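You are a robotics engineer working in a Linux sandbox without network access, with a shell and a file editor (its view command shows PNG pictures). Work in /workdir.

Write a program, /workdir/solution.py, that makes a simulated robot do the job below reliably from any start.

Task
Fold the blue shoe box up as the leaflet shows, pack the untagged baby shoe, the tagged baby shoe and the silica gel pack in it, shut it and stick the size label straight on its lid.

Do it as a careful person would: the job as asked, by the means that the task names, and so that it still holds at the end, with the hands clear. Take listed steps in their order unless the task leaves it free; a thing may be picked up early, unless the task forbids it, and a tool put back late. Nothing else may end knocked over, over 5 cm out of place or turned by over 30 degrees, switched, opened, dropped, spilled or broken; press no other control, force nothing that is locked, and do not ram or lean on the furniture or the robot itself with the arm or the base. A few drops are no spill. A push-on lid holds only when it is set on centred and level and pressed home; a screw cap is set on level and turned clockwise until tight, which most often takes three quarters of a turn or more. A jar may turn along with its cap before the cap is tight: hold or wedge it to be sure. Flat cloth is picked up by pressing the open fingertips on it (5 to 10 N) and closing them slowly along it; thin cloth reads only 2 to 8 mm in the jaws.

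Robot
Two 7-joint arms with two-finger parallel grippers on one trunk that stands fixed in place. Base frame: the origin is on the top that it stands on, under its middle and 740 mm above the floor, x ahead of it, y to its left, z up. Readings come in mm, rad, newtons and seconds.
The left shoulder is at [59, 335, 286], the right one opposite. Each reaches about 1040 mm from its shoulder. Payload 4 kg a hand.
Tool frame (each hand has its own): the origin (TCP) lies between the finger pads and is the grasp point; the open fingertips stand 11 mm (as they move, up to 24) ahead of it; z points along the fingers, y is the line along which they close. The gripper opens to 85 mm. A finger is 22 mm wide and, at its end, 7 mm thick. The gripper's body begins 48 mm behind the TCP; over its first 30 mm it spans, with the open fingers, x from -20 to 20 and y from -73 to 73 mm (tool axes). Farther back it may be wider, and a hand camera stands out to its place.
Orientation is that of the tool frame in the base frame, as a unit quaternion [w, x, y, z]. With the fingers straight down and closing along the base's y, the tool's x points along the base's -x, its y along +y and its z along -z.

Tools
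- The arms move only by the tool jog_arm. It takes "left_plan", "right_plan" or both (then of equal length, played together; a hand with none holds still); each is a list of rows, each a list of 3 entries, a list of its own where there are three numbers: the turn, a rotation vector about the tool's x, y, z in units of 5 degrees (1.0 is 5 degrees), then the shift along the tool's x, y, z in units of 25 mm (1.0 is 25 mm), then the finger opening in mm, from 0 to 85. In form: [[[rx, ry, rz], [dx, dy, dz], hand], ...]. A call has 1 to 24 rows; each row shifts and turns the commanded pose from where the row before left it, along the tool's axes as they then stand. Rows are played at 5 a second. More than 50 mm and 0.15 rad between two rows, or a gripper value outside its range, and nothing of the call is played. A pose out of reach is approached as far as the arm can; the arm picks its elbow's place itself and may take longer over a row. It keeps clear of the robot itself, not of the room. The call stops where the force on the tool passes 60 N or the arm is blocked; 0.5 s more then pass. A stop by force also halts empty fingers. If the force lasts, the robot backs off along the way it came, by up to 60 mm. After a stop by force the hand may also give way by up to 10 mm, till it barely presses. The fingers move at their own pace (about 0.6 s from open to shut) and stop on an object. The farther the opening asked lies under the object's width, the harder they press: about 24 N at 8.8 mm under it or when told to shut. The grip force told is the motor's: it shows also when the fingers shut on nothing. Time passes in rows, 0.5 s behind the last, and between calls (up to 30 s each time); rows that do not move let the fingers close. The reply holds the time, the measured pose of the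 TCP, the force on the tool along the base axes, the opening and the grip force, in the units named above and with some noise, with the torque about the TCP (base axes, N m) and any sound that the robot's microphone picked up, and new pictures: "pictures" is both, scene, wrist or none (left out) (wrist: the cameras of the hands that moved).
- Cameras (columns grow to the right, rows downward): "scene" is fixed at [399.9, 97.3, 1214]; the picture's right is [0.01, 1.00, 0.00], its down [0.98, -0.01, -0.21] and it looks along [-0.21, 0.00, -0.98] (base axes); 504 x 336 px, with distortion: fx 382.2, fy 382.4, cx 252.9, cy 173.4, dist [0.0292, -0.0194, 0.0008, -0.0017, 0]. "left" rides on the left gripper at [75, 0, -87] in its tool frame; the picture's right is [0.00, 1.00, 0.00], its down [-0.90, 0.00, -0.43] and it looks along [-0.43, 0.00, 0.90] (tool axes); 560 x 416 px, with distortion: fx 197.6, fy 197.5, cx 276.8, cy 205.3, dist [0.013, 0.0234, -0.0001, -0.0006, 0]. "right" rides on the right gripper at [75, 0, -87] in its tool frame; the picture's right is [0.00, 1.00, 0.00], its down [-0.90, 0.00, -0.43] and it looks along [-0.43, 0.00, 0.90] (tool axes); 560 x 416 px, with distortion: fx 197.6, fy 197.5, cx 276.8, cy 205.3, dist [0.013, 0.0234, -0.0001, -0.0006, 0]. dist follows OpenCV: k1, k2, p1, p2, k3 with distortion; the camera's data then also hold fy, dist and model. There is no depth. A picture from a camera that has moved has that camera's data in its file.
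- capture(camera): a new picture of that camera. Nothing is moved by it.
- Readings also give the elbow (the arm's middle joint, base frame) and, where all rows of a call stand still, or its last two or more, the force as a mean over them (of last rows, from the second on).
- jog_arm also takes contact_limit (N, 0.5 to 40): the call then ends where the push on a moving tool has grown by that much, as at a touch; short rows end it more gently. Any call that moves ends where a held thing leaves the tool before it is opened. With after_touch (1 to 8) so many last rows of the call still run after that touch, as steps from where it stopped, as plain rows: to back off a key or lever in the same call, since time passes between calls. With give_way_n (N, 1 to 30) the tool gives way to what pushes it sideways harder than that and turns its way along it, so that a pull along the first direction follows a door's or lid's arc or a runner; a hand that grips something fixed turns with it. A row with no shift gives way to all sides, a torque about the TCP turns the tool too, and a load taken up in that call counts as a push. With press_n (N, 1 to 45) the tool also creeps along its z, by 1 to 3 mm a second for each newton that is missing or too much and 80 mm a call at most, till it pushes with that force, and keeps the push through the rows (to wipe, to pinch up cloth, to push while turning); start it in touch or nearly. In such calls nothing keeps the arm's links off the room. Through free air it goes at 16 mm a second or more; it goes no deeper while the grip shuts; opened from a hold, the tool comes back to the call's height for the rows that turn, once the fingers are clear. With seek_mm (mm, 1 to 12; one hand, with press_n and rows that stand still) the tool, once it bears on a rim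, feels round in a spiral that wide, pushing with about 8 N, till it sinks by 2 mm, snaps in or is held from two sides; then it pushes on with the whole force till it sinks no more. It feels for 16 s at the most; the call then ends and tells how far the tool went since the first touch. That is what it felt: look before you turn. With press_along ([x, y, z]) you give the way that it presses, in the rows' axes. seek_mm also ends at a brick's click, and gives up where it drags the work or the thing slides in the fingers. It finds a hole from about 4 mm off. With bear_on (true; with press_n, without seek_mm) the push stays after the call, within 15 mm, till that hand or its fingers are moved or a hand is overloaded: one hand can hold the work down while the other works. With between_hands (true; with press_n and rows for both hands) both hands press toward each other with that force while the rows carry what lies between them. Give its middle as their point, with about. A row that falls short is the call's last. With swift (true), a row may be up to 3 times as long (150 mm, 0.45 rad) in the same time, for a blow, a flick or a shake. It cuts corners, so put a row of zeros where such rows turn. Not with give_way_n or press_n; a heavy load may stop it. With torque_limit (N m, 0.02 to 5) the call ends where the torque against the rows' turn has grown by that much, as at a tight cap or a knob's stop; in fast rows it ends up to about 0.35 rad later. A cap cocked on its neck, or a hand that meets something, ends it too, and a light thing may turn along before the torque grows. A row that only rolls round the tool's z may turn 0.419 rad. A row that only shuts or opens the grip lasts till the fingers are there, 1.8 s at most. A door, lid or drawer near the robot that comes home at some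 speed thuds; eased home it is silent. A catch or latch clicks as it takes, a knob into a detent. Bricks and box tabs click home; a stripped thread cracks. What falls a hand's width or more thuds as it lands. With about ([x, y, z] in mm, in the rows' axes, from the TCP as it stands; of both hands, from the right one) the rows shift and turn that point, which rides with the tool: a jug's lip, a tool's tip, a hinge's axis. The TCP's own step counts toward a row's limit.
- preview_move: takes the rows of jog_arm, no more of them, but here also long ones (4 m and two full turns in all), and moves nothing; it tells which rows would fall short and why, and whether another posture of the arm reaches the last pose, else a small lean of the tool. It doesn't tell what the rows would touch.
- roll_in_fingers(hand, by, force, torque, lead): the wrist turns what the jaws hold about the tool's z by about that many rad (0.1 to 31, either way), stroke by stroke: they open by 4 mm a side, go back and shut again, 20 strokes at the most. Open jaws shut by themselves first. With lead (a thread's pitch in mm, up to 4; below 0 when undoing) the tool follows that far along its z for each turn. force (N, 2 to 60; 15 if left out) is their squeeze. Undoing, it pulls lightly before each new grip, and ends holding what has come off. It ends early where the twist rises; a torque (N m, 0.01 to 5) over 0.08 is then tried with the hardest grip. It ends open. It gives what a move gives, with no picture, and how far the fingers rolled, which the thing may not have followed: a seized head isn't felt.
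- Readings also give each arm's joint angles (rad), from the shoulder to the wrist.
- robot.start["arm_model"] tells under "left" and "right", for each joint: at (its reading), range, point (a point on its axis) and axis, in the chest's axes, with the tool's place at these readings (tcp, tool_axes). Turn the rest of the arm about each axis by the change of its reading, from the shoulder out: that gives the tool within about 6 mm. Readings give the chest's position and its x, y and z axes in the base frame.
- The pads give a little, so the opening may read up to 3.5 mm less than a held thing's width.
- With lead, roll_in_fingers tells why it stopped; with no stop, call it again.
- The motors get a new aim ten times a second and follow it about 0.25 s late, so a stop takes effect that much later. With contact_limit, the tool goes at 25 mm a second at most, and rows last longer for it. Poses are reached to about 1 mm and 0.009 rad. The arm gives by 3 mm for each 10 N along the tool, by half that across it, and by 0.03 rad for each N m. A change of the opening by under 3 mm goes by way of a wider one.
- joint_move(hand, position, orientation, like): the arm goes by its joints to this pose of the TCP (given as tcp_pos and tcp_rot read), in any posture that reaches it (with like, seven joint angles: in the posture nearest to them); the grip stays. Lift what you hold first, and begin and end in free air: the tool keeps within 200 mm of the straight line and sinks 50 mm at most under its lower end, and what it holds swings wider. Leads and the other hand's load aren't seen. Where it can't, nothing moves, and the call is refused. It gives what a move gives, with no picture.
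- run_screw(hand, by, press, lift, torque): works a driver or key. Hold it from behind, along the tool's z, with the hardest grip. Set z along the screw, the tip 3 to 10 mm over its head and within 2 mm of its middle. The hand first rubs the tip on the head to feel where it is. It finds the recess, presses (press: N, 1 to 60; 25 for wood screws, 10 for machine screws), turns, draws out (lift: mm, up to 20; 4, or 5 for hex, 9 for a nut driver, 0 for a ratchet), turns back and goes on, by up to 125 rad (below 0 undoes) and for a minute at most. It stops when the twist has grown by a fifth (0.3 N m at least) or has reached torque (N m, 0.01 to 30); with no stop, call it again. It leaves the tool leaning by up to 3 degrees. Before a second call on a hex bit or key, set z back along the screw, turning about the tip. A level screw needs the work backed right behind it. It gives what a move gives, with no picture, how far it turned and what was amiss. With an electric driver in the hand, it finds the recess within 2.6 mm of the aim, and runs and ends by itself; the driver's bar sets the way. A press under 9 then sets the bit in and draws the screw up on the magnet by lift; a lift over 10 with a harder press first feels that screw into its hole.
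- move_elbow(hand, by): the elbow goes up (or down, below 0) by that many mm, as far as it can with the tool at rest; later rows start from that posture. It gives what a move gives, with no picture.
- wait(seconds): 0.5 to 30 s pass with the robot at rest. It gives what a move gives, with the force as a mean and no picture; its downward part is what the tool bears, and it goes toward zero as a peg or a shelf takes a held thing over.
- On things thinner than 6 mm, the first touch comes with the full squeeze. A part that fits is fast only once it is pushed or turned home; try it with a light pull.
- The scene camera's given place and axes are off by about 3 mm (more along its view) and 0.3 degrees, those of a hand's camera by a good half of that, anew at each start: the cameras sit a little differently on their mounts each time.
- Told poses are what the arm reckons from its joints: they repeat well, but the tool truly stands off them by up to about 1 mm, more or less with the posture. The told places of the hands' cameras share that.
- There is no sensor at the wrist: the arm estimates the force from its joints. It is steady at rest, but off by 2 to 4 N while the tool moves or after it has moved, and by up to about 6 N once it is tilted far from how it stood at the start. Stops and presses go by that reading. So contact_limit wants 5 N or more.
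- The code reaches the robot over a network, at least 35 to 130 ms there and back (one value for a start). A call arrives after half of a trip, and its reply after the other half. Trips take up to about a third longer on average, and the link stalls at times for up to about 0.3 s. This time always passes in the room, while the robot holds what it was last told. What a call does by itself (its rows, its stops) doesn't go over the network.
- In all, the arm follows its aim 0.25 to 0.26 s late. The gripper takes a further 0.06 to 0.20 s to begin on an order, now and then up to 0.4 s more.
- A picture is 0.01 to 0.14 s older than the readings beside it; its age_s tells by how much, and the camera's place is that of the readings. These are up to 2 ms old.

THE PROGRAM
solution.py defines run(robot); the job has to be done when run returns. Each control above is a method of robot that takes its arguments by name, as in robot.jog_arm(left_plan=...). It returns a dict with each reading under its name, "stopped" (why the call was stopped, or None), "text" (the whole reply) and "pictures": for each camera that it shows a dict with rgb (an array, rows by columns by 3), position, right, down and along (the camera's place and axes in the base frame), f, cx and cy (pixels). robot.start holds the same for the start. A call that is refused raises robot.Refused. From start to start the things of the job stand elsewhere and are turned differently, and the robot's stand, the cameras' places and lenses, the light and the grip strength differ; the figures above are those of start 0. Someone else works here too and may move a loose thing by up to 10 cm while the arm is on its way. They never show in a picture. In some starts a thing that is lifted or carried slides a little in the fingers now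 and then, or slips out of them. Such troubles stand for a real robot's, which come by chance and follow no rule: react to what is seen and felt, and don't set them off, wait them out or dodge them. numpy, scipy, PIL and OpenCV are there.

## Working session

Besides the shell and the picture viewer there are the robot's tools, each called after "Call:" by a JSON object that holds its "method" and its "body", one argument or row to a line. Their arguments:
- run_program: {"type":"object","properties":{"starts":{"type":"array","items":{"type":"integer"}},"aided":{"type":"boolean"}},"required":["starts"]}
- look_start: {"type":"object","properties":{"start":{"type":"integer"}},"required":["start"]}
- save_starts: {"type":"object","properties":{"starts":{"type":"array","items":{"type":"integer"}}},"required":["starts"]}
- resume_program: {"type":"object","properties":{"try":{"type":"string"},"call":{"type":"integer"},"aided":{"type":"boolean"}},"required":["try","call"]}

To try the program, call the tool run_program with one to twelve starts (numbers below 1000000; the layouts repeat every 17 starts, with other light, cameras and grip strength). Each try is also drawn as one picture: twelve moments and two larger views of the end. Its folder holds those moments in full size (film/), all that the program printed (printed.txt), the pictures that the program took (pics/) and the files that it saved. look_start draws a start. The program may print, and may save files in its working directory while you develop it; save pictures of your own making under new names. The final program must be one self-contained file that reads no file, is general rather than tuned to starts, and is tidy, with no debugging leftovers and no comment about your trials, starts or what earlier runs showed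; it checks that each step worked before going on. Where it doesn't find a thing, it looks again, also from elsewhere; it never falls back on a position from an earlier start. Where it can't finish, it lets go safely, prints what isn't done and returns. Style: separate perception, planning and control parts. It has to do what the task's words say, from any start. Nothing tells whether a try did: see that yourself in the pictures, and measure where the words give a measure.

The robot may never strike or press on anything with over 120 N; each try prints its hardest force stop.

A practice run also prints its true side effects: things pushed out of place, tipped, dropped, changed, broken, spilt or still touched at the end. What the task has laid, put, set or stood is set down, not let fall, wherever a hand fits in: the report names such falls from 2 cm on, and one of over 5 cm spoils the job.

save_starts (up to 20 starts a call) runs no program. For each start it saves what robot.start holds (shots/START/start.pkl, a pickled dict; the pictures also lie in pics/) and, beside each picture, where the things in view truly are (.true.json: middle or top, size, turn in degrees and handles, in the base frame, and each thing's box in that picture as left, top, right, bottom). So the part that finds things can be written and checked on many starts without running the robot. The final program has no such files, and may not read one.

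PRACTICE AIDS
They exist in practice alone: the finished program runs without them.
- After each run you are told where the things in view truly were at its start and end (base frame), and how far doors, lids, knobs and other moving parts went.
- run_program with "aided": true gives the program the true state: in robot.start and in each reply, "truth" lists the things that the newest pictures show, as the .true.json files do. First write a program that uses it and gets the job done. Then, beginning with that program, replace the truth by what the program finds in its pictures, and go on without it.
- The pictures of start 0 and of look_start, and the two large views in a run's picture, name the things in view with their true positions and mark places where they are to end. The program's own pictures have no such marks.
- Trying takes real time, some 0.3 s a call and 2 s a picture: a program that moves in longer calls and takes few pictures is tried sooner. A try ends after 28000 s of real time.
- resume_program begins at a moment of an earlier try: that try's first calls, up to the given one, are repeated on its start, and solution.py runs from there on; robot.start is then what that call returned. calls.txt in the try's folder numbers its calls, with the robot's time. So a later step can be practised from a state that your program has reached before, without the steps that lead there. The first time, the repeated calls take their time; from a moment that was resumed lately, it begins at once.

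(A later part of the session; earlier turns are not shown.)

Call:
{"method": "run_program", "body": {
  "starts": [119,120,121,122,123,124,125,126,127,129,133,134],
  "aided": true
}}

```text
start 119: the program ran to its end; ended at 704 s after 343 calls; force stops 1, the hardest at 60 N; side effects: none; picture: runs/070_start119/film.png
truly, at the start (base frame, mm): blue shoe box middle [227.0, 219.0, 2.0], turned 84.0 degrees; untagged baby shoe middle [237.0, -278.0, 31.0], turned -35.0 degrees; blue shoe box inside top [223.0, 219.0, 3.0], turned 84.0 degrees; tagged baby shoe middle [230.0, -121.0, 31.0], turned 86.0 degrees; silica gel pack middle [94.0, -75.0, 13.0], turned 128.0 degrees; size label middle [261.0, 594.0, 75.0], turned 76.0 degrees; blue shoe box right front ear middle [343.0, 343.0, 2.0], turned to -0.0 degrees (shut 90.0, open 0.0); blue shoe box left front ear middle [316.0, 74.0, 2.0], turned to -0.0 degrees (shut 90.0, open 0.0); blue shoe box right inner wall middle [249.0, 445.0, 2.0], turned to 0.0 degrees (shut 90.0, open 0.0); shoe strap middle [223.0, -121.0, 46.0], turned to -0.0 degrees (shut 0.0, open 110.0); blue shoe box right wall top middle [245.0, 405.0, 2.0], turned to 0.0 degrees (shut 90.0, open 0.0); baby shoe tag middle [204.0, -120.0, 52.0], turned to -0.0 degrees (shut -10.0, open 30.0); label feeder middle [225.0, 603.0, 38.0], turned 76.0 degrees; blue shoe box right outer wall middle [241.0, 364.0, 2.0], turned to -0.0 degrees (shut 90.0, open 0.0); blue shoe box left wall top middle [209.0, 33.0, 2.0], turned to 0.0 degrees (shut 90.0, open 0.0); blue shoe box left outer wall middle [213.0, 74.0, 2.0], turned to -0.0 degrees (shut 90.0, open 0.0)
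truly, at the end (base frame, mm): size label middle [302.0, 146.0, 76.0], turned 82.0 degrees; label feeder middle [227.0, 602.0, 38.0], turned 76.0 degrees
truly, parts that move: blue shoe box right front ear turns from 90 (shut) to 0 (open) degrees: -0 at the start, -27.9 to 97.1 on the way, 89.6 at the end; blue shoe box left front ear turns from 90 (shut) to 0 (open) degrees: -0 at the start, -45.8 to 94.6 on the way, 89.6 at the end; blue shoe box right inner wall turns from 90 (shut) to 0 (open) degrees: 0 at the start, 0 to 130.8 on the way, 93.9 at the end; shoe strap turns from 0 (shut) to 110 (open) degrees: -0 at the start, -0 to -0 on the way, -0 at the end; blue shoe box right wall top turns from 90 (shut) to 0 (open) degrees: 0 at the start, -0.4 to 91.4 on the way, 86.4 at the end; baby shoe tag turns from -10 (shut) to 30 (open) degrees: -0 at the start, -0 to -0 on the way, 0 at the end; blue shoe box right outer wall turns from 90 (shut) to 0 (open) degrees: -0 at the start, -0.7 to 90.4 on the way, 89.7 at the end; blue shoe box left wall top turns from 90 (shut) to 0 (open) degrees: 0 at the start, -1.4 to 88 on the way, 84 at the end
end

start 120: the program ran to its end; ended at 773 s after 372 calls; force stops 0; side effects: none; picture: runs/070_start120/film.png
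truly, at the start (base frame, mm): blue shoe box middle [480.0, -92.0, 2.0], turned 144.0 degrees; untagged baby shoe middle [803.0, -417.0, 31.0], turned -26.0 degrees; blue shoe box inside top [478.0, -95.0, 3.0], turned 144.0 degrees; tagged baby shoe middle [653.0, -372.0, 31.0], turned 136.0 degrees; silica gel pack middle [444.0, -440.0, 13.0], turned -110.0 degrees; size label middle [184.0, -48.0, 75.0], turned 110.0 degrees; blue shoe box front wall middle [542.0, -8.0, 2.0], turned to 0.0 degrees (shut 90.0, open 0.0); leaflet middle [233.0, -605.0, 133.0], turned 145.0 degrees; blue shoe box right front ear middle [432.0, 71.0, 2.0], turned to -0.0 degrees (shut 90.0, open 0.0); blue shoe box left front ear middle [650.0, -89.0, 2.0], turned to -0.0 degrees (shut 90.0, open 0.0); blue shoe box right outer wall middle [362.0, -6.0, 2.0], turned to -0.0 degrees (shut 90.0, open 0.0); blue shoe box left outer wall middle [598.0, -178.0, 2.0], turned to -0.0 degrees (shut 90.0, open 0.0); blue shoe box right wall top middle [329.0, 18.0, 2.0], turned to 0.0 degrees (shut 90.0, open 0.0); blue shoe box back wall middle [419.0, -176.0, 2.0], turned to -0.0 degrees (shut 90.0, open 0.0); baby shoe tag middle [635.0, -391.0, 52.0], turned to 0.0 degrees (shut -10.0, open 30.0); blue shoe box left wall top middle [631.0, -202.0, 2.0], turned to 0.0 degrees (shut 90.0, open 0.0)
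truly, at the end (base frame, mm): size label middle [290.0, 148.0, 76.0], turned 80.0 degrees; leaflet middle [233.0, -605.0, 133.0], turned 145.0 degrees; masking tape middle [410.0, -863.0, 13.0], turned 135.0 degrees
truly, parts that move: blue shoe box front wall turns from 90 (shut) to 0 (open) degrees: 0 at the start, 0 to 145.6 on the way, 89.5 at the end; blue shoe box right front ear turns from 90 (shut) to 0 (open) degrees: -0 at the start, -45.2 to 96.6 on the way, 89.6 at the end; blue shoe box left front ear turns from 90 (shut) to 0 (open) degrees: -0 at the start, -24.9 to 96.6 on the way, 89.6 at the end; blue shoe box right outer wall turns from 90 (shut) to 0 (open) degrees: -0 at the start, -0.5 to 90.4 on the way, 89.7 at the end; blue shoe box left outer wall turns from 90 (shut) to 0 (open) degrees: -0 at the start, -0 to 90.4 on the way, 89.7 at the end; blue shoe box right wall top turns from 90 (shut) to 0 (open) degrees: 0 at the start, -0.5 to 86.5 on the way, 81.9 at the end; blue shoe box back wall turns from 90 (shut) to 0 (open) degrees: -0 at the start, -0 to 89.3 on the way, 87.7 at the end; baby shoe tag turns from -10 (shut) to 30 (open) degrees: 0 at the start, 0 to 0 on the way, 0 at the end
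end

start 121: the program ran to its end; ended at 674 s after 338 calls; force stops 0; side effects: none; picture: runs/070_start121/film.png
truly, at the start (base frame, mm): blue shoe box middle [267.0, -253.0, 2.0], turned 76.0 degrees; untagged baby shoe middle [228.0, -683.0, 31.0], turned -142.0 degrees; blue shoe box inside top [263.0, -252.0, 3.0], turned 76.0 degrees; tagged baby shoe middle [235.0, -560.0, 31.0], turned 87.0 degrees; size label middle [212.0, 137.0, 75.0], turned 127.0 degrees; shoe strap middle [228.0, -559.0, 46.0], turned to -0.0 degrees (shut 0.0, open 110.0); baby shoe tag middle [209.0, -559.0, 52.0], turned to -0.0 degrees (shut -10.0, open 30.0); shoe strap middle [232.0, -688.0, 46.0], turned to -0.0 degrees (shut 0.0, open 110.0); blue shoe box right front ear middle [400.0, -148.0, 2.0], turned to -0.0 degrees (shut 90.0, open 0.0); blue shoe box left front ear middle [333.0, -409.0, 2.0], turned to -0.0 degrees (shut 90.0, open 0.0); blue shoe box right inner wall middle [323.0, -33.0, 2.0], turned to 0.0 degrees (shut 90.0, open 0.0); blue shoe box left inner wall middle [211.0, -473.0, 2.0], turned to 0.0 degrees (shut 90.0, open 0.0); blue shoe box right wall top middle [314.0, -72.0, 2.0], turned to 0.0 degrees (shut 90.0, open 0.0); blue shoe box left wall top middle [221.0, -434.0, 2.0], turned to 0.0 degrees (shut 90.0, open 0.0); blue shoe box right outer wall middle [303.0, -111.0, 2.0], turned to -0.0 degrees (shut 90.0, open 0.0); blue shoe box left outer wall middle [231.0, -394.0, 2.0], turned to -0.0 degrees (shut 90.0, open 0.0)
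truly, at the end (base frame, mm): blue shoe box middle [303.0, -129.0, 2.0], turned 99.0 degrees; size label middle [302.0, -110.0, 75.0], turned 99.0 degrees
truly, parts that move: shoe strap turns from 0 (shut) to 110 (open) degrees: -0 at the start, -0 to -0 on the way, -0 at the end; baby shoe tag turns from -10 (shut) to 30 (open) degrees: -0 at the start, -0 to 7.1 on the way, 7.1 at the end; shoe strap turns from 0 (shut) to 110 (open) degrees: -0 at the start, -0 to -0 on the way, -0 at the end; blue shoe box right front ear turns from 90 (shut) to 0 (open) degrees: -0 at the start, -45.6 to 95.7 on the way, 89.6 at the end; blue shoe box left front ear turns from 90 (shut) to 0 (open) degrees: -0 at the start, -23.4 to 93.9 on the way, 89.6 at the end; blue shoe box right inner wall turns from 90 (shut) to 0 (open) degrees: 0 at the start, 0 to 126.9 on the way, 95.2 at the end; blue shoe box left inner wall turns from 90 (shut) to 0 (open) degrees: 0 at the start, 0 to 128.8 on the way, 96 at the end; blue shoe box right wall top turns from 90 (shut) to 0 (open) degrees: 0 at the start, -1.1 to 88.2 on the way, 84.8 at the end
end

start 122: the program ran to its end; ended at 83 s after 45 calls; force stops 0; side effects: none; picture: runs/070_start122/film.png
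truly, at the start (base frame, mm): blue shoe box middle [314.0, -191.0, 2.0], turned 107.0 degrees; untagged baby shoe middle [249.0, -605.0, 31.0], turned 30.0 degrees; blue shoe box inside top [310.0, -192.0, 3.0], turned 107.0 degrees; tagged baby shoe middle [0.0, -446.0, 31.0], turned -98.0 degrees; silica gel pack middle [86.0, -591.0, 13.0], turned -9.0 degrees; size label middle [185.0, 157.0, 75.0], turned 53.0 degrees; shoe strap middle [246.0, -599.0, 46.0], turned to -0.0 degrees (shut 0.0, open 110.0); blue shoe box right front ear middle [373.0, -32.0, 2.0], turned to -0.0 degrees (shut 90.0, open 0.0); blue shoe box front wall middle [413.0, -161.0, 2.0], turned to 0.0 degrees (shut 90.0, open 0.0); blue shoe box left front ear middle [452.0, -290.0, 2.0], turned to -0.0 degrees (shut 90.0, open 0.0); blue shoe box right outer wall middle [271.0, -52.0, 2.0], turned to -0.0 degrees (shut 90.0, open 0.0); baby shoe tag middle [26.0, -449.0, 52.0], turned to 0.0 degrees (shut -10.0, open 30.0); blue shoe box right wall top middle [259.0, -13.0, 2.0], turned to 0.0 degrees (shut 90.0, open 0.0)
truly, at the end (base frame, mm): blue shoe box middle [314.0, -191.0, 2.0], turned 107.0 degrees; untagged baby shoe middle [249.0, -605.0, 31.0], turned 30.0 degrees; blue shoe box inside top [310.0, -192.0, 3.0], turned 107.0 degrees; tagged baby shoe middle [0.0, -446.0, 31.0], turned -98.0 degrees; silica gel pack middle [86.0, -591.0, 13.0], turned -9.0 degrees; size label middle [185.0, 157.0, 75.0], turned 53.0 degrees; leaflet middle [-206.0, -129.0, 133.0], turned 83.0 degrees; shoe strap middle [246.0, -599.0, 46.0], turned to -0.0 degrees (shut 0.0, open 110.0); blue shoe box left inner wall middle [381.0, -408.0, 2.0], turned to 0.0 degrees (shut 90.0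, open 0.0); blue shoe box right lid wing middle [80.0, -132.0, 2.0], turned to 0.0 degrees (shut 90.0, open 0.0); blue shoe box left wall top middle [369.0, -370.0, 2.0], turned to 0.0 degrees (shut 90.0, open 0.0); blue shoe box tuck flap middle [22.0, -281.0, 2.0], turned to -0.0 degrees (shut 90.0, open 0.0); blue shoe box right back ear middle [176.0, -92.0, 2.0], turned to 0.0 degrees (shut 90.0, open 0.0); blue shoe box lid middle [117.0, -252.0, 2.0], turned to -0.0 degrees (shut 90.0, open 0.0); blue shoe box left outer wall middle [357.0, -331.0, 2.0], turned to -0.0 degrees (shut 90.0, open 0.0); blue shoe box left back ear middle [256.0, -351.0, 2.0], turned to 0.0 degrees (shut 90.0, open 0.0)
truly, parts that move: shoe strap turns from 0 (shut) to 110 (open) degrees: -0 at the start, -0 to -0 on the way, -0 at the end; blue shoe box right front ear turns from 90 (shut) to 0 (open) degrees: -0 at the start, -0 to -0 on the way, -0 at the end; blue shoe box front wall turns from 90 (shut) to 0 (open) degrees: 0 at the start, 0 to 0 on the way, 0 at the end; blue shoe box left front ear turns from 90 (shut) to 0 (open) degrees: -0 at the start, -0 to -0 on the way, -0 at the end; blue shoe box right outer wall turns from 90 (shut) to 0 (open) degrees: -0 at the start, -0 to -0 on the way, -0 at the end; baby shoe tag turns from -10 (shut) to 30 (open) degrees: 0 at the start, 0 to 0 on the way, 0 at the end; blue shoe box right wall top turns from 90 (shut) to 0 (open) degrees: 0 at the start, 0 to 0 on the way, 0 at the end; blue shoe box left back ear turns from 90 (shut) to 0 (open) degrees: 0 at the start, 0 to 0 on the way, 0 at the end
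stopped in 0 find the things OutOfReach('a pose was out of reach of the left hand')

start 123: the program ran to its end; ended at 88 s after 58 calls; force stops 0; side effects: none; picture: runs/070_start123/film.png
truly, at the start (base frame, mm): blue shoe box middle [291.0, 38.0, 2.0], turned 112.0 degrees; untagged baby shoe middle [218.0, -415.0, 31.0], turned -36.0 degrees; blue shoe box inside top [287.0, 37.0, 3.0], turned 112.0 degrees; tagged baby shoe middle [217.0, -276.0, 31.0], turned 77.0 degrees; silica gel pack middle [75.0, -224.0, 13.0], turned 137.0 degrees; size label middle [256.0, 393.0, 75.0], turned 90.0 degrees; shoe strap middle [222.0, -410.0, 46.0], turned to -0.0 degrees (shut 0.0, open 110.0); shoe strap middle [210.0, -274.0, 46.0], turned to -0.0 degrees (shut 0.0, open 110.0); baby shoe tag middle [192.0, -270.0, 52.0], turned to -0.0 degrees (shut -10.0, open 30.0); blue shoe box left inner wall middle [376.0, -172.0, 2.0], turned to 0.0 degrees (shut 90.0, open 0.0); blue shoe box left wall top middle [361.0, -135.0, 2.0], turned to 0.0 degrees (shut 90.0, open 0.0); blue shoe box left front ear middle [437.0, -48.0, 2.0], turned to -0.0 degrees (shut 90.0, open 0.0); blue shoe box front wall middle [387.0, 78.0, 2.0], turned to 0.0 degrees (shut 90.0, open 0.0); blue shoe box left outer wall middle [346.0, -97.0, 2.0], turned to -0.0 degrees (shut 90.0, open 0.0); blue shoe box left back ear middle [247.0, -125.0, 2.0], turned to 0.0 degrees (shut 90.0, open 0.0); blue shoe box right front ear middle [335.0, 202.0, 2.0], turned to -0.0 degrees (shut 90.0, open 0.0)
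truly, at the end (base frame, mm): blue shoe box middle [291.0, 38.0, 2.0], turned 112.0 degrees; untagged baby shoe middle [218.0, -415.0, 31.0], turned -36.0 degrees; blue shoe box inside top [287.0, 37.0, 3.0], turned 112.0 degrees; tagged baby shoe middle [217.0, -276.0, 31.0], turned 77.0 degrees; silica gel pack middle [75.0, -224.0, 13.0], turned 137.0 degrees; size label middle [256.0, 393.0, 75.0], turned 90.0 degrees; leaflet middle [-197.0, -115.0, 133.0], turned 101.0 degrees; shoe strap middle [222.0, -410.0, 46.0], turned to -0.0 degrees (shut 0.0, open 110.0)
truly, parts that move: shoe strap turns from 0 (shut) to 110 (open) degrees: -0 at the start, -0 to -0 on the way, -0 at the end; shoe strap turns from 0 (shut) to 110 (open) degrees: -0 at the start, -0 to -0 on the way, -0 at the end; baby shoe tag turns from -10 (shut) to 30 (open) degrees: -0 at the start, -0 to -0 on the way, -0 at the end; blue shoe box left inner wall turns from 90 (shut) to 0 (open) degrees: 0 at the start, 0 to 0 on the way, 0 at the end; blue shoe box left wall top turns from 90 (shut) to 0 (open) degrees: 0 at the start, 0 to 0 on the way, 0 at the end; blue shoe box left front ear turns from 90 (shut) to 0 (open) degrees: -0 at the start, -0 to -0 on the way, -0 at the end; blue shoe box front wall turns from 90 (shut) to 0 (open) degrees: 0 at the start, 0 to 0 on the way, 0 at the end; blue shoe box left outer wall turns from 90 (shut) to 0 (open) degrees: -0 at the start, -0 to -0 on the way, -0 at the end
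stopped in 0 find the things OutOfReach('a pose was out of reach of the left hand')

start 124: the program ran to its end; ended at 704 s after 355 calls; force stops 0; side effects: none; picture: runs/070_start124/film.png
truly, at the start (base frame, mm): blue shoe box middle [313.0, 265.0, 2.0], turned 101.0 degrees; untagged baby shoe middle [97.0, -198.0, 31.0], turned 58.0 degrees; blue shoe box inside top [309.0, 264.0, 3.0], turned 101.0 degrees; tagged baby shoe middle [204.0, -29.0, 31.0], turned 141.0 degrees; silica gel pack middle [101.0, -33.0, 13.0], turned -21.0 degrees; size label middle [108.0, 531.0, 75.0], turned 83.0 degrees; blue shoe box left inner wall middle [355.0, 41.0, 2.0], turned to 0.0 degrees (shut 90.0, open 0.0); blue shoe box left wall top middle [347.0, 81.0, 2.0], turned to 0.0 degrees (shut 90.0, open 0.0); shoe strap middle [200.0, -35.0, 46.0], turned to -0.0 degrees (shut 0.0, open 110.0); blue shoe box left outer wall middle [340.0, 121.0, 2.0], turned to -0.0 degrees (shut 90.0, open 0.0); baby shoe tag middle [188.0, -50.0, 52.0], turned to 0.0 degrees (shut -10.0, open 30.0); blue shoe box left front ear middle [438.0, 151.0, 2.0], turned to -0.0 degrees (shut 90.0, open 0.0); blue shoe box left back ear middle [237.0, 113.0, 2.0], turned to 0.0 degrees (shut 90.0, open 0.0); blue shoe box right front ear middle [389.0, 416.0, 2.0], turned to -0.0 degrees (shut 90.0, open 0.0); blue shoe box right wall top middle [278.0, 448.0, 2.0], turned to 0.0 degrees (shut 90.0, open 0.0); blue shoe box right inner wall middle [271.0, 488.0, 2.0], turned to 0.0 degrees (shut 90.0, open 0.0)
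truly, at the end (base frame, mm): blue shoe box middle [301.0, 126.0, 2.0], turned 80.0 degrees; size label middle [309.0, 145.0, 75.0], turned 80.0 degrees; label feeder middle [75.0, 536.0, 38.0], turned 83.0 degrees
truly, parts that move: blue shoe box left inner wall turns from 90 (shut) to 0 (open) degrees: 0 at the start, 0 to 127.7 on the way, 95.2 at the end; blue shoe box left wall top turns from 90 (shut) to 0 (open) degrees: 0 at the start, 0 to 88.7 on the way, 85.1 at the end; shoe strap turns from 0 (shut) to 110 (open) degrees: -0 at the start, -0 to -0 on the way, -0 at the end; blue shoe box left outer wall turns from 90 (shut) to 0 (open) degrees: -0 at the start, -0.5 to 90.4 on the way, 89.7 at the end; baby shoe tag turns from -10 (shut) to 30 (open) degrees: 0 at the start, 0 to 0 on the way, -0 at the end; blue shoe box left front ear turns from 90 (shut) to 0 (open) degrees: -0 at the start, -45.8 to 94.7 on the way, 89.6 at the end; blue shoe box left back ear turns from 90 (shut) to 0 (open) degrees: 0 at the start, 0 to 90 on the way, 89.6 at the end; blue shoe box right front ear turns from 90 (shut) to 0 (open) degrees: -0 at the start, -26.1 to 97.1 on the way, 89.6 at the end
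end

start 125: the program ran to its end; ended at 705 s after 349 calls; force stops 0; side effects: none; picture: runs/070_start125/film.png
truly, at the start (base frame, mm): blue shoe box middle [338.0, 244.0, 2.0], turned 74.0 degrees; untagged baby shoe middle [55.0, -139.0, 31.0], turned 65.0 degrees; blue shoe box inside top [334.0, 245.0, 3.0], turned 74.0 degrees; tagged baby shoe middle [313.0, -176.0, 31.0], turned -44.0 degrees; silica gel pack middle [102.0, 23.0, 13.0], turned 57.0 degrees; size label middle [286.0, 624.0, 75.0], turned 101.0 degrees; blue shoe box left front ear middle [400.0, 86.0, 2.0], turned to -0.0 degrees (shut 90.0, open 0.0); blue shoe box right inner wall middle [399.0, 463.0, 2.0], turned to 0.0 degrees (shut 90.0, open 0.0); blue shoe box left outer wall middle [298.0, 103.0, 2.0], turned to -0.0 degrees (shut 90.0, open 0.0); blue shoe box right wall top middle [388.0, 424.0, 2.0], turned to 0.0 degrees (shut 90.0, open 0.0); blue shoe box left wall top middle [287.0, 64.0, 2.0], turned to 0.0 degrees (shut 90.0, open 0.0); blue shoe box left inner wall middle [277.0, 25.0, 2.0], turned to 0.0 degrees (shut 90.0, open 0.0); blue shoe box right outer wall middle [377.0, 384.0, 2.0], turned to -0.0 degrees (shut 90.0, open 0.0); blue shoe box right front ear middle [473.0, 346.0, 2.0], turned to -0.0 degrees (shut 90.0, open 0.0); baby shoe tag middle [331.0, -157.0, 52.0], turned to 0.0 degrees (shut -10.0, open 30.0); blue shoe box front wall middle [438.0, 216.0, 2.0], turned to 0.0 degrees (shut 90.0, open 0.0)
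truly, at the end (base frame, mm): blue shoe box middle [296.0, 128.0, 2.0], turned 80.0 degrees; size label middle [302.0, 148.0, 76.0], turned 80.0 degrees; label feeder middle [252.0, 617.0, 38.0], turned 101.0 degrees
truly, parts that move: blue shoe box left front ear turns from 90 (shut) to 0 (open) degrees: -0 at the start, -45.7 to 95.7 on the way, 89.6 at the end; blue shoe box right inner wall turns from 90 (shut) to 0 (open) degrees: 0 at the start, -0.1 to 128.9 on the way, 93.5 at the end; blue shoe box left outer wall turns from 90 (shut) to 0 (open) degrees: -0 at the start, -1 to 90.4 on the way, 89.7 at the end; blue shoe box right wall top turns from 90 (shut) to 0 (open) degrees: 0 at the start, -1.4 to 94.2 on the way, 86.8 at the end; blue shoe box left wall top turns from 90 (shut) to 0 (open) degrees: 0 at the start, -0.5 to 86.6 on the way, 83.5 at the end; blue shoe box left inner wall turns from 90 (shut) to 0 (open) degrees: 0 at the start, 0 to 130 on the way, 96.1 at the end; blue shoe box right outer wall turns from 90 (shut) to 0 (open) degrees: -0 at the start, -0 to 90.4 on the way, 89.7 at the end; blue shoe box right front ear turns from 90 (shut) to 0 (open) degrees: -0 at the start, -27.9 to 95 on the way, 89.6 at the end
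end

start 126: the program ran to its end; ended at 731 s after 347 calls; force stops 0; side effects: none; picture: runs/070_start126/film.png
truly, at the start (base frame, mm): blue shoe box middle [313.0, 76.0, 2.0], turned 87.0 degrees; untagged baby shoe middle [32.0, -156.0, 31.0], turned 10.0 degrees; blue shoe box inside top [309.0, 76.0, 3.0], turned 87.0 degrees; tagged baby shoe middle [222.0, -278.0, 31.0], turned 92.0 degrees; silica gel pack middle [152.0, -185.0, 13.0], turned 16.0 degrees; size label middle [341.0, 421.0, 75.0], turned 102.0 degrees; blue shoe box right front ear middle [421.0, 206.0, 2.0], turned to -0.0 degrees (shut 90.0, open 0.0); blue shoe box right outer wall middle [319.0, 222.0, 2.0], turned to -0.0 degrees (shut 90.0, open 0.0); blue shoe box right wall top middle [321.0, 262.0, 2.0], turned to 0.0 degrees (shut 90.0, open 0.0); blue shoe box right inner wall middle [323.0, 303.0, 2.0], turned to 0.0 degrees (shut 90.0, open 0.0); blue shoe box front wall middle [416.0, 71.0, 2.0], turned to 0.0 degrees (shut 90.0, open 0.0); blue shoe box left front ear middle [409.0, -64.0, 2.0], turned to -0.0 degrees (shut 90.0, open 0.0); blue shoe box left inner wall middle [302.0, -151.0, 2.0], turned to 0.0 degrees (shut 90.0, open 0.0); label feeder middle [305.0, 413.0, 38.0], turned 102.0 degrees; blue shoe box left wall top middle [304.0, -111.0, 2.0], turned to 0.0 degrees (shut 90.0, open 0.0); blue shoe box right back ear middle [216.0, 216.0, 2.0], turned to 0.0 degrees (shut 90.0, open 0.0)
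truly, at the end (base frame, mm): size label middle [307.0, 134.0, 75.0], turned 80.0 degrees; label feeder middle [307.0, 413.0, 38.0], turned 102.0 degrees
truly, parts that move: blue shoe box right front ear turns from 90 (shut) to 0 (open) degrees: -0 at the start, -27.6 to 96.5 on the way, 89.6 at the end; blue shoe box right outer wall turns from 90 (shut) to 0 (open) degrees: -0 at the start, -0 to 90.4 on the way, 89.7 at the end; blue shoe box right wall top turns from 90 (shut) to 0 (open) degrees: 0 at the start, -1.1 to 92.6 on the way, 86.3 at the end; blue shoe box right inner wall turns from 90 (shut) to 0 (open) degrees: 0 at the start, -0.1 to 129.4 on the way, 93.8 at the end; blue shoe box front wall turns from 90 (shut) to 0 (open) degrees: 0 at the start, 0 to 146.5 on the way, 89.8 at the end; blue shoe box left front ear turns from 90 (shut) to 0 (open) degrees: -0 at the start, -45.9 to 94.8 on the way, 89.6 at the end; blue shoe box left inner wall turns from 90 (shut) to 0 (open) degrees: 0 at the start, 0 to 128.7 on the way, 93.2 at the end; blue shoe box left wall top turns from 90 (shut) to 0 (open) degrees: 0 at the start, -0.3 to 89.7 on the way, 86.4 at the end
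end

start 127: the program ran to its end; ended at 648 s after 330 calls; force stops 0; side effects: none; picture: runs/070_start127/film.png
truly, at the start (base frame, mm): blue shoe box middle [247.0, 144.0, 2.0], turned 99.0 degrees; untagged baby shoe middle [296.0, -234.0, 31.0], turned -168.0 degrees; blue shoe box inside top [243.0, 144.0, 3.0], turned 99.0 degrees; tagged baby shoe middle [36.0, -191.0, 31.0], turned 136.0 degrees; silica gel pack middle [160.0, -324.0, 13.0], turned -162.0 degrees; size label middle [335.0, 554.0, 75.0], turned 126.0 degrees; shoe strap middle [298.0, -241.0, 46.0], turned to -0.0 degrees (shut 0.0, open 110.0); blue shoe box right front ear middle [326.0, 295.0, 2.0], turned to -0.0 degrees (shut 90.0, open 0.0); blue shoe box left front ear middle [370.0, 28.0, 2.0], turned to -0.0 degrees (shut 90.0, open 0.0); blue shoe box front wall middle [349.0, 161.0, 2.0], turned to 0.0 degrees (shut 90.0, open 0.0); blue shoe box left inner wall middle [284.0, -80.0, 2.0], turned to 0.0 degrees (shut 90.0, open 0.0); blue shoe box left wall top middle [277.0, -40.0, 2.0], turned to 0.0 degrees (shut 90.0, open 0.0); blue shoe box left outer wall middle [271.0, 0.0, 2.0], turned to -0.0 degrees (shut 90.0, open 0.0); blue shoe box right outer wall middle [223.0, 288.0, 2.0], turned to -0.0 degrees (shut 90.0, open 0.0); blue shoe box right wall top middle [216.0, 329.0, 2.0], turned to 0.0 degrees (shut 90.0, open 0.0); blue shoe box right inner wall middle [209.0, 368.0, 2.0], turned to 0.0 degrees (shut 90.0, open 0.0)
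truly, at the end (base frame, mm): size label middle [304.0, 148.0, 75.0], turned 81.0 degrees; label feeder middle [306.0, 533.0, 38.0], turned 126.0 degrees
truly, parts that move: shoe strap turns from 0 (shut) to 110 (open) degrees: -0 at the start, -0 to -0 on the way, -0 at the end; blue shoe box right front ear turns from 90 (shut) to 0 (open) degrees: -0 at the start, -26.1 to 94.3 on the way, 89.6 at the end; blue shoe box left front ear turns from 90 (shut) to 0 (open) degrees: -0 at the start, -45.8 to 97.6 on the way, 89.6 at the end; blue shoe box front wall turns from 90 (shut) to 0 (open) degrees: 0 at the start, 0 to 146 on the way, 89.2 at the end; blue shoe box left inner wall turns from 90 (shut) to 0 (open) degrees: 0 at the start, 0 to 129.4 on the way, 95.4 at the end; blue shoe box left wall top turns from 90 (shut) to 0 (open) degrees: 0 at the start, -0.9 to 88 on the way, 84.5 at the end; blue shoe box left outer wall turns from 90 (shut) to 0 (open) degrees: -0 at the start, -1.5 to 90.3 on the way, 89.7 at the end; blue shoe box right outer wall turns from 90 (shut) to 0 (open) degrees: -0 at the start, -0 to 90.3 on the way, 89.7 at the end
end

start 129: the program ran to its end; ended at 691 s after 338 calls; force stops 0; side effects: none; picture: runs/070_start129/film.png
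truly, at the start (base frame, mm): blue shoe box middle [258.0, -279.0, 2.0], turned 71.0 degrees; untagged baby shoe middle [18.0, -518.0, 31.0], turned 124.0 degrees; blue shoe box inside top [254.0, -277.0, 3.0], turned 71.0 degrees; tagged baby shoe middle [225.0, -663.0, 31.0], turned 25.0 degrees; silica gel pack middle [392.0, -486.0, 13.0], turned 136.0 degrees; size label middle [167.0, 49.0, 75.0], turned 102.0 degrees; shoe strap middle [222.0, -657.0, 46.0], turned to -0.0 degrees (shut 0.0, open 110.0); blue shoe box left front ear middle [310.0, -440.0, 2.0], turned to -0.0 degrees (shut 90.0, open 0.0); blue shoe box right front ear middle [400.0, -185.0, 2.0], turned to -0.0 degrees (shut 90.0, open 0.0); blue shoe box right inner wall middle [333.0, -64.0, 2.0], turned to 0.0 degrees (shut 90.0, open 0.0); blue shoe box right wall top middle [320.0, -102.0, 2.0], turned to 0.0 degrees (shut 90.0, open 0.0); blue shoe box left inner wall middle [183.0, -493.0, 2.0], turned to 0.0 degrees (shut 90.0, open 0.0); blue shoe box left wall top middle [196.0, -455.0, 2.0], turned to 0.0 degrees (shut 90.0, open 0.0); blue shoe box right outer wall middle [307.0, -141.0, 2.0], turned to -0.0 degrees (shut 90.0, open 0.0); blue shoe box left outer wall middle [210.0, -416.0, 2.0], turned to -0.0 degrees (shut 90.0, open 0.0); blue shoe box front wall middle [356.0, -313.0, 2.0], turned to 0.0 degrees (shut 90.0, open 0.0)
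truly, at the end (base frame, mm): blue shoe box middle [296.0, -154.0, 2.0], turned 100.0 degrees; size label middle [295.0, -131.0, 76.0], turned 100.0 degrees; blue shoe box left wall top middle [314.0, -258.0, 77.0], turned to 85.6 degrees (shut 90.0, open 0.0)
truly, parts that move: shoe strap turns from 0 (shut) to 110 (open) degrees: -0 at the start, -0 to -0 on the way, -0 at the end; blue shoe box left front ear turns from 90 (shut) to 0 (open) degrees: -0 at the start, -22.9 to 163.8 on the way, 89.6 at the end; blue shoe box right front ear turns from 90 (shut) to 0 (open) degrees: -0 at the start, -45.8 to 95 on the way, 89.6 at the end; blue shoe box right inner wall turns from 90 (shut) to 0 (open) degrees: 0 at the start, -0.1 to 130.3 on the way, 96.2 at the end; blue shoe box right wall top turns from 90 (shut) to 0 (open) degrees: 0 at the start, -0.8 to 88.4 on the way, 83.9 at the end; blue shoe box left inner wall turns from 90 (shut) to 0 (open) degrees: 0 at the start, 0 to 130.7 on the way, 94.7 at the end; blue shoe box left wall top turns from 90 (shut) to 0 (open) degrees: 0 at the start, 0 to 93.4 on the way, 85.6 at the end; blue shoe box right outer wall turns from 90 (shut) to 0 (open) degrees: -0 at the start, -0.6 to 90.4 on the way, 89.7 at the end
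end

start 133: the program ran to its end; ended at 1287 s after 648 calls; force stops 0; side effects: box label is still touched; picture: runs/070_start133/film.png
truly, at the start (base frame, mm): blue shoe box middle [238.0, 221.0, 2.0], turned -119.0 degrees; untagged baby shoe middle [86.0, 656.0, 31.0], turned 72.0 degrees; blue shoe box inside top [242.0, 219.0, 3.0], turned -119.0 degrees; tagged baby shoe middle [166.0, 528.0, 31.0], turned -116.0 degrees; silica gel pack middle [33.0, 569.0, 13.0], turned -177.0 degrees; size label middle [206.0, -90.0, 75.0], turned -126.0 degrees; blue shoe box right lid wing middle [360.0, 12.0, 2.0], turned to 0.0 degrees (shut 90.0, open 0.0); leaflet middle [638.0, 436.0, 133.0], turned -77.0 degrees; blue shoe box lid middle [420.0, 122.0, 2.0], turned to -0.0 degrees (shut 90.0, open 0.0); blue shoe box right back ear middle [264.0, 53.0, 2.0], turned to 0.0 degrees (shut 90.0, open 0.0); blue shoe box back wall middle [330.0, 171.0, 2.0], turned to -0.0 degrees (shut 90.0, open 0.0); blue shoe box tuck flap middle [506.0, 75.0, 2.0], turned to -0.0 degrees (shut 90.0, open 0.0); label feeder middle [236.0, -112.0, 38.0], turned -126.0 degrees; blue shoe box right outer wall middle [169.0, 93.0, 2.0], turned to -0.0 degrees (shut 90.0, open 0.0); blue shoe box left lid wing middle [480.0, 232.0, 2.0], turned to 0.0 degrees (shut 90.0, open 0.0); masking tape middle [670.0, 750.0, 13.0], turned -90.0 degrees
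truly, at the end (base frame, mm): size label middle [363.0, 943.0, 287.0], turned -83.0 degrees; pink insole middle [355.0, -844.0, 20.0], turned -90.0 degrees; insole rest middle [355.0, -845.0, 9.0], turned -90.0 degrees
truly, parts that move: blue shoe box right lid wing turns from 90 (shut) to 0 (open) degrees: 0 at the start, 0 to 93.4 on the way, 89.2 at the end; blue shoe box lid turns from 90 (shut) to 0 (open) degrees: -0 at the start, -0.6 to 95.7 on the way, 95.7 at the end; blue shoe box right back ear turns from 90 (shut) to 0 (open) degrees: 0 at the start, 0 to 90.4 on the way, 89.6 at the end; blue shoe box back wall turns from 90 (shut) to 0 (open) degrees: -0 at the start, -0 to 86.3 on the way, 86.3 at the end; blue shoe box tuck flap turns from 90 (shut) to 0 (open) degrees: -0 at the start, -0.4 to 99.6 on the way, 83.5 at the end; blue shoe box right outer wall turns from 90 (shut) to 0 (open) degrees: -0 at the start, -0 to 90.3 on the way, 89.7 at the end; blue shoe box left lid wing turns from 90 (shut) to 0 (open) degrees: 0 at the start, -0.3 to 93.2 on the way, 89.2 at the end; blue shoe box left outer wall turns from 90 (shut) to 0 (open) degrees: -0 at the start, -1.5 to 90.4 on the way, 89.7 at the end
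stopped in 10 stick the label on Trouble('the size label was not found')

start 134: the program ran to its end; ended at 637 s after 319 calls; force stops 0; side effects: none; picture: runs/070_start134/film.png
truly, at the start (base frame, mm): blue shoe box middle [338.0, -176.0, 2.0], turned 88.0 degrees; untagged baby shoe middle [294.0, -594.0, 31.0], turned 19.0 degrees; blue shoe box inside top [334.0, -176.0, 3.0], turned 88.0 degrees; tagged baby shoe middle [67.0, -599.0, 31.0], turned 65.0 degrees; silica gel pack middle [204.0, -498.0, 13.0], turned -139.0 degrees; size label middle [139.0, 118.0, 75.0], turned 81.0 degrees; blue shoe box right front ear middle [446.0, -45.0, 2.0], turned to -0.0 degrees (shut 90.0, open 0.0); blue shoe box front wall middle [442.0, -180.0, 2.0], turned to 0.0 degrees (shut 90.0, open 0.0); blue shoe box right outer wall middle [344.0, -30.0, 2.0], turned to -0.0 degrees (shut 90.0, open 0.0); blue shoe box right wall top middle [346.0, 11.0, 2.0], turned to 0.0 degrees (shut 90.0, open 0.0); blue shoe box right inner wall middle [347.0, 51.0, 2.0], turned to 0.0 degrees (shut 90.0, open 0.0); shoe strap middle [291.0, -588.0, 46.0], turned to -0.0 degrees (shut 0.0, open 110.0); blue shoe box left inner wall middle [329.0, -403.0, 2.0], turned to 0.0 degrees (shut 90.0, open 0.0); blue shoe box left front ear middle [435.0, -315.0, 2.0], turned to -0.0 degrees (shut 90.0, open 0.0); blue shoe box left wall top middle [330.0, -362.0, 2.0], turned to 0.0 degrees (shut 90.0, open 0.0); blue shoe box left outer wall middle [332.0, -322.0, 2.0], turned to -0.0 degrees (shut 90.0, open 0.0)
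truly, at the end (base frame, mm): blue shoe box middle [300.0, -123.0, 2.0], turned 100.0 degrees; size label middle [301.0, -101.0, 75.0], turned 100.0 degrees
truly, parts that move: blue shoe box right front ear turns from 90 (shut) to 0 (open) degrees: -0 at the start, -46.5 to 96.6 on the way, 89.6 at the end; blue shoe box front wall turns from 90 (shut) to 0 (open) degrees: 0 at the start, 0 to 147.2 on the way, 89.2 at the end; blue shoe box right outer wall turns from 90 (shut) to 0 (open) degrees: -0 at the start, -0.1 to 90.3 on the way, 89.7 at the end; blue shoe box right wall top turns from 90 (shut) to 0 (open) degrees: 0 at the start, -0.4 to 87 on the way, 84.1 at the end; blue shoe box right inner wall turns from 90 (shut) to 0 (open) degrees: 0 at the start, 0 to 124.6 on the way, 95.7 at the end; shoe strap turns from 0 (shut) to 110 (open) degrees: -0 at the start, -0 to -0 on the way, -0 at the end; blue shoe box left inner wall turns from 90 (shut) to 0 (open) degrees: 0 at the start, 0 to 126.9 on the way, 99.5 at the end; blue shoe box left front ear turns from 90 (shut) to 0 (open) degrees: -0 at the start, -27.9 to 95.5 on the way, 89.6 at the end
end
```

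```bash
cd /workdir; for s in 122 123; do echo == $s; cut -c1-230 runs/070_start$s/log.txt | tail -42; done
```

```text
== 122
== 0 find the things call 0 t0
 1 t6 view_from> 24 l [300. 330. 420.] r4 j0.3/0.3 el25 r [ 300. -330.  420.] r8 j-0.5/-0.4 el41
 5 t9 view_from> 7 l [330. 560. 330.] r-6 j0.6/0.7 el29 r [ 330. -560.  330.] r0 j-0.1/-0.1 el6
 9 t16 view_box> 16 l [296. -27. 241.] r12 j-0.0/-0.0 el7 r [ 391. -333.  241.] r-5 j-0.4/-0.5 el26
 12 t27 close_view> 18 r [ 250. -605.  166.] r10 j-0.0/-0.0 el5 l [400. 600. 330.] r-10 j0.4/0.6 el59
  SEE#11 untagged shoe True (array([ 248.4, -605. ,   31.9]), array([-0.5,  0.3,  1.9])) ([249.0, -605.0, 31.0], 30.0, 0)
 14 t34 close_view> 7 r [   3. -482.  161.] r15 j0.4/0.4 el9 l [400. 600. 330.] r-10 j0.4/0.6 el59
  SEE#12 tagged shoe True (array([   1.3, -445.2,  -98.5]), array([-1. ,  1.2, -0.5])) ([0.0, -446.0, 31.0], -98.0, 0)
 16 t42 close_view> 7 r [  94. -592.  166.] r40 j0.2/0.2 el4 l [400. 600. 330.] r-10 j0.4/0.6 el59
  SEE#13 silica gel pack True (array([  86.4, -591.1,  172. ]), array([ 0.4, -0. ,  1. ])) ([86.0, -591.0, 13.0], -9.0, 0)
 18 t49 close_view> 5 r [ 173. -757.  216.] r33 j0.1/0.1 el9 l [400. 600. 330.] r-10 j0.4/0.6 el59
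  SEE#14 size label False False ([185.0, 157.0, 75.0], 53.0, 0)
  TIGHT close_view travel left reach -6 at 38/43 [-265.  172.  360.] [611. 111. -20.] roll 20 at 38
   ! 21 ["left hand out of reach, approached as far as the arm can: row 7 (row 7: the arm would meet the robot's body; short by 21.0 mm and 0.052 rad)"]
 21 t59 close_view> 43 l [-53. -95. 361.] r9 j-0.6/-1.1 el155 r [ 399. -600.  330.] r-2 j-0.0/-0.0 el4
 23 t60 close_view> 1 r [ 400. -600.  330.] r-2 j-0.0/-0.0 el5
   ? 24 left hand would fall short: row 1, 2, 3, 4, 5, 6, 7, 8, 9 (row 1: the arm would meet the robot's body; short by 39.0 mm and 0.087 rad; another posture of the arm reaches 
   ? 25 left hand would fall short: row 1, 2, 3, 4, 5, 6, 7, 8, 9 (row 1: the arm would meet the robot's body; short by 39.0 mm and 0.087 rad; another posture of the arm reaches 
   ? 26 left hand would fall short: row 1, 2, 3, 4, 5, 6, 7, 8, 9 (row 1: the arm would meet the robot's body; short by 41.0 mm and 0.087 rad; another posture of the arm reaches 
   ? 27 left hand would fall short: row 1, 2, 3, 4, 5, 6, 7, 8, 9 (row 1: the arm would meet the robot's body; short by 39.0 mm and 0.087 rad; another posture of the arm reaches 
   ? 28 left hand would fall short: row 1, 2, 3, 4, 5, 6, 7, 8, 9, 10, 11, 12 (row 1: the arm would meet the robot's body; short by 38.0 mm and 0.07 rad; another posture of the a
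   ? 29 left hand would fall short: row 1, 2, 3, 4, 5, 6, 7, 8, 9, 10, 11, 12 (row 1: the arm would meet the robot's body; short by 39.0 mm and 0.07 rad; another posture of the a
   ? 30 left hand would fall short: row 1, 2, 3, 4, 5, 6, 7, 8, 9, 10, 11, 12 (row 1: the arm would meet the robot's body; short by 37.0 mm and 0.07 rad; another posture of the a
   ! 31 ["left hand out of reach, approached as far as the arm can: row 1 (row 1: the arm would meet the robot's body; short by 39.0 mm and 0.087 rad)"]
 31 t62 close_view> 12 l [-52. -95. 361.] r9 j-0.6/-1.1 el154
 34 t68 begin_afresh> 26 l [400. 600. 330.] r2 j-0.1/-0.1 el11
  TRUE left [-1.5  1.  -0.4] 0.00
  UNWIND left begin_afresh [-0.7  0.3 -0.1  1.4  0.   1.4 -0. ] [-0.6  0.3  0.1  1.4 -0.   1.4  0. ]
 38 t71 begin_afresh> 1 r [ 400. -600.  330.] r-2 j-0.0/-0.0 el5
  UNWIND right begin_afresh [-0.7  0.3 -0.   1.4  0.   1.4 -0. ] [-0.6  0.3  0.1  1.4 -0.   1.4  0. ]
  TIGHT close_view travel left reach -6 at 38/43 [-265.  172.  360.] [611. 111. -20.] roll 20 at 38
   ! 42 ["left hand out of reach, approached as far as the arm can: row 7 (row 7: the arm would meet the robot's body; short by 19.0 mm and 0.052 rad)"]
 42 t82 close_view> 43 l [-53. -95. 359.] r8 j-0.6/-1.1 el152 r [ 400. -600.  330.] r1 j0.1/0.1 el9
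  TROUBLE OutOfReach('a pose was out of reach of the left hand') ['find', 'survey', 'search', 'close_view', 'travel_alone', 'travel', '_travel', 'fly', '<lambda>', '_', 'play']
  state#15 {}
== 123
 13 t25 view_box> 13 l [259. 196. 241.] r-13 j-0.2/-0.2 el5 r [ 380. -100.  241.] r-41 j-0.2/-0.3 el28
  TRUE right [-1.  -0.1  1.2] 0.00
 16 t32 close_view> 12 r [ 257. -414.  161.] r-29 j0.1/0.1 el7 l [400. 600. 330.] r-7 j0.3/0.5 el44
  SEE#11 untagged shoe True (array([ 218.6, -414.9,  -36.1]), array([ 0.4,  0.4, -0.1])) ([218.0, -415.0, 31.0], -36.0, 0)
 18 t35 close_view> 3 r [ 243. -303.  161.] r-29 j-0.0/0.0 el1 l [400. 600. 330.] r-7 j0.3/0.5 el43
  SEE#12 tagged shoe True (array([ 216.4, -275.8,   77. ]), array([0.1, 0.6, 0. ])) ([217.0, -276.0, 31.0], 77.0, 0)
 20 t42 close_view> 13 r [  77. -188.  161.] r-47 j-0.6/-0.7 el27 l [400. 600. 330.] r-7 j0.3/0.5 el44
  TRUE right [0. 0. 0.] 0.50
  SEE#13 silica gel pack True (array([  76.4, -225.2,  136.1]), array([-1.8, -0.1, -0.9])) ([75.0, -224.0, 13.0], 137.0, 0)
 22 t50 close_view> 18 l [328. 392. 197.] r-12 j0.2/0.2 el29 r [ 400. -600.  330.] r3 j0.2/0.3 el24
  SEE#14 size label False False ([256.0, 393.0, 75.0], 90.0, 0)
   ? 24 left hand would fall short: row 12, 13, 14, 15, 16, 17, 18, 19, 20, 21, 22 (row 12: the arm would meet the robot's body; short by 3.0 mm and 0.017 rad; another posture of
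   ? 25 left hand would fall short: row 12, 13, 14, 15, 16, 17, 18, 19, 20, 21, 22 (row 12: the arm would meet the robot's body; short by 3.0 mm and 0.017 rad; another posture of
   ? 26 left hand would fall short: row 16, 17, 18, 19, 20, 21, 22, 23 (row 16: the arm would meet the robot's body; short by 60.0 mm and 0.279 rad; another posture of the arm re
   ? 27 left hand would fall short: row 3, 4, 5, 12, 13, 14, 15, 16, 17 (row 3: joint 6 at its end (1 is at the shoulder); short by 32.0 mm and 0.052 rad; another posture of the 
   ? 28 left hand would fall short: row 11, 12, 13, 14, 15, 16, 17, 18, 19, 20 (row 11: the arm would meet the robot's body; short by 26.0 mm and 0.192 rad; another posture of th
   ? 29 left hand would fall short: row 13, 14, 15, 16, 17, 18, 19, 20, 21, 22, 23 (row 13: the arm would meet the robot's body; short by 3.0 mm and 0.017 rad; another posture of
   ? 30 left hand would fall short: row 10, 11, 12, 13, 14, 15, 16, 17, 18, 19 (row 10: the arm would meet the robot's body; short by 18.0 mm and 0.122 rad; another posture of th
   ! 31 ["left hand out of reach, approached as far as the arm can: row 23 (row 23: the arm would meet the robot's body; short by 3.0 mm and 0.017 rad)"]
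 31 t58 close_view> 43 l [ -1. -11. 301.] r-72 j-0.7/-0.6 el21
 33 t60 close_view> 1 r [ 400. -600.  330.] r3 j0.2/0.3 el24
   ? 34 left hand would fall short: row 7, 8, 9, 10, 11, 12, 13, 14 (row 7: the arm would meet the robot's body; short by 71.0 mm and 0.279 rad; another posture of the arm reache
   ? 35 left hand would fall short: row 7, 8, 9, 10, 11, 12, 13, 14 (row 7: the arm would meet the robot's body; short by 71.0 mm and 0.279 rad; another posture of the arm reache
   ? 36 left hand would fall short: row 3, 4, 5, 6, 7, 8, 9, 10, 11, 12, 13, 14, 15, 16, 17, 18, 19, 20, 21, 22, 23, 24 (row 3: the arm would meet the robot's body; short by 27.0
   ? 37 left hand would fall short: row 4, 5, 6, 7, 8, 9, 10, 11, 12, 13, 14 (row 4: the arm would meet the robot's body; short by 11.0 mm and 0.087 rad; another posture of the a
   ! 38 ["left hand out of reach, approached as far as the arm can: row 12 (row 12: the arm would meet the robot's body; short by 38.0 mm and 0.14 rad)"]
 38 t64 close_view> 28 l [-204. -196.  440.] r-59 j-0.4/-0.8 el88
 41 t72 begin_afresh> 31 l [400. 600. 330.] r-5 j0.3/0.4 el34
  TRUE left [ 1.4 -0.7 -2. ] 0.00
  UNWIND left begin_afresh [-0.4  0.3  0.4  1.4 -0.1  1.4  0.1] [-0.6  0.3  0.2  1.4 -0.   1.4  0. ]
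 45 t75 begin_afresh> 1 r [ 400. -600.  330.] r3 j0.2/0.3 el24
  UNWIND right begin_afresh [-0.5  0.3  0.3  1.4 -0.1  1.4  0.1] [-0.6  0.3  0.1  1.4 -0.   1.4  0. ]
   ? 48 left hand would fall short: row 12, 13, 14, 15, 16, 17 (row 12: the arm would meet the robot's body; short by 69.0 mm and 0.279 rad; another posture of the arm reaches th
   ? 49 left hand would fall short: row 12, 13, 14, 15, 16, 17 (row 12: the arm would meet the robot's body; short by 69.0 mm and 0.279 rad; another posture of the arm reaches th
   ? 50 left hand would fall short: row 11, 12, 13, 14, 15, 16, 17 (row 11: the arm would meet the robot's body; short by 25.0 mm and 0.157 rad; another posture of the arm reache
   ? 51 left hand would fall short: row 14, 15, 16, 17, 18, 19, 20, 21 (row 14: the arm would meet the robot's body; short by 40.0 mm and 0.244 rad; another posture of the arm re
   ? 52 left hand would fall short: row 14, 15, 16, 17, 18, 19, 20, 21 (row 14: the arm would meet the robot's body; short by 21.0 mm and 0.122 rad; another posture of the arm re
   ? 53 left hand would fall short: row 15, 16, 17, 18, 19, 20, 21, 22, 23 (row 15: the arm would meet the robot's body; short by 44.0 mm and 0.279 rad; another posture of the ar
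   ! 55 ["left hand out of reach, approached as far as the arm can: row 11 (row 11: the arm would meet the robot's body; short by 35.0 mm and 0.14 rad)"]
 55 t88 close_view> 51 l [ -96. -157.  440.] r-59 j-0.6/-0.9 el83
  TROUBLE OutOfReach('a pose was out of reach of the left hand') ['find', 'survey', 'search', 'close_view', 'travel_alone', 'travel', '_travel', 'fly', '<lambda>', '_', 'play']
  state#15 {}
```

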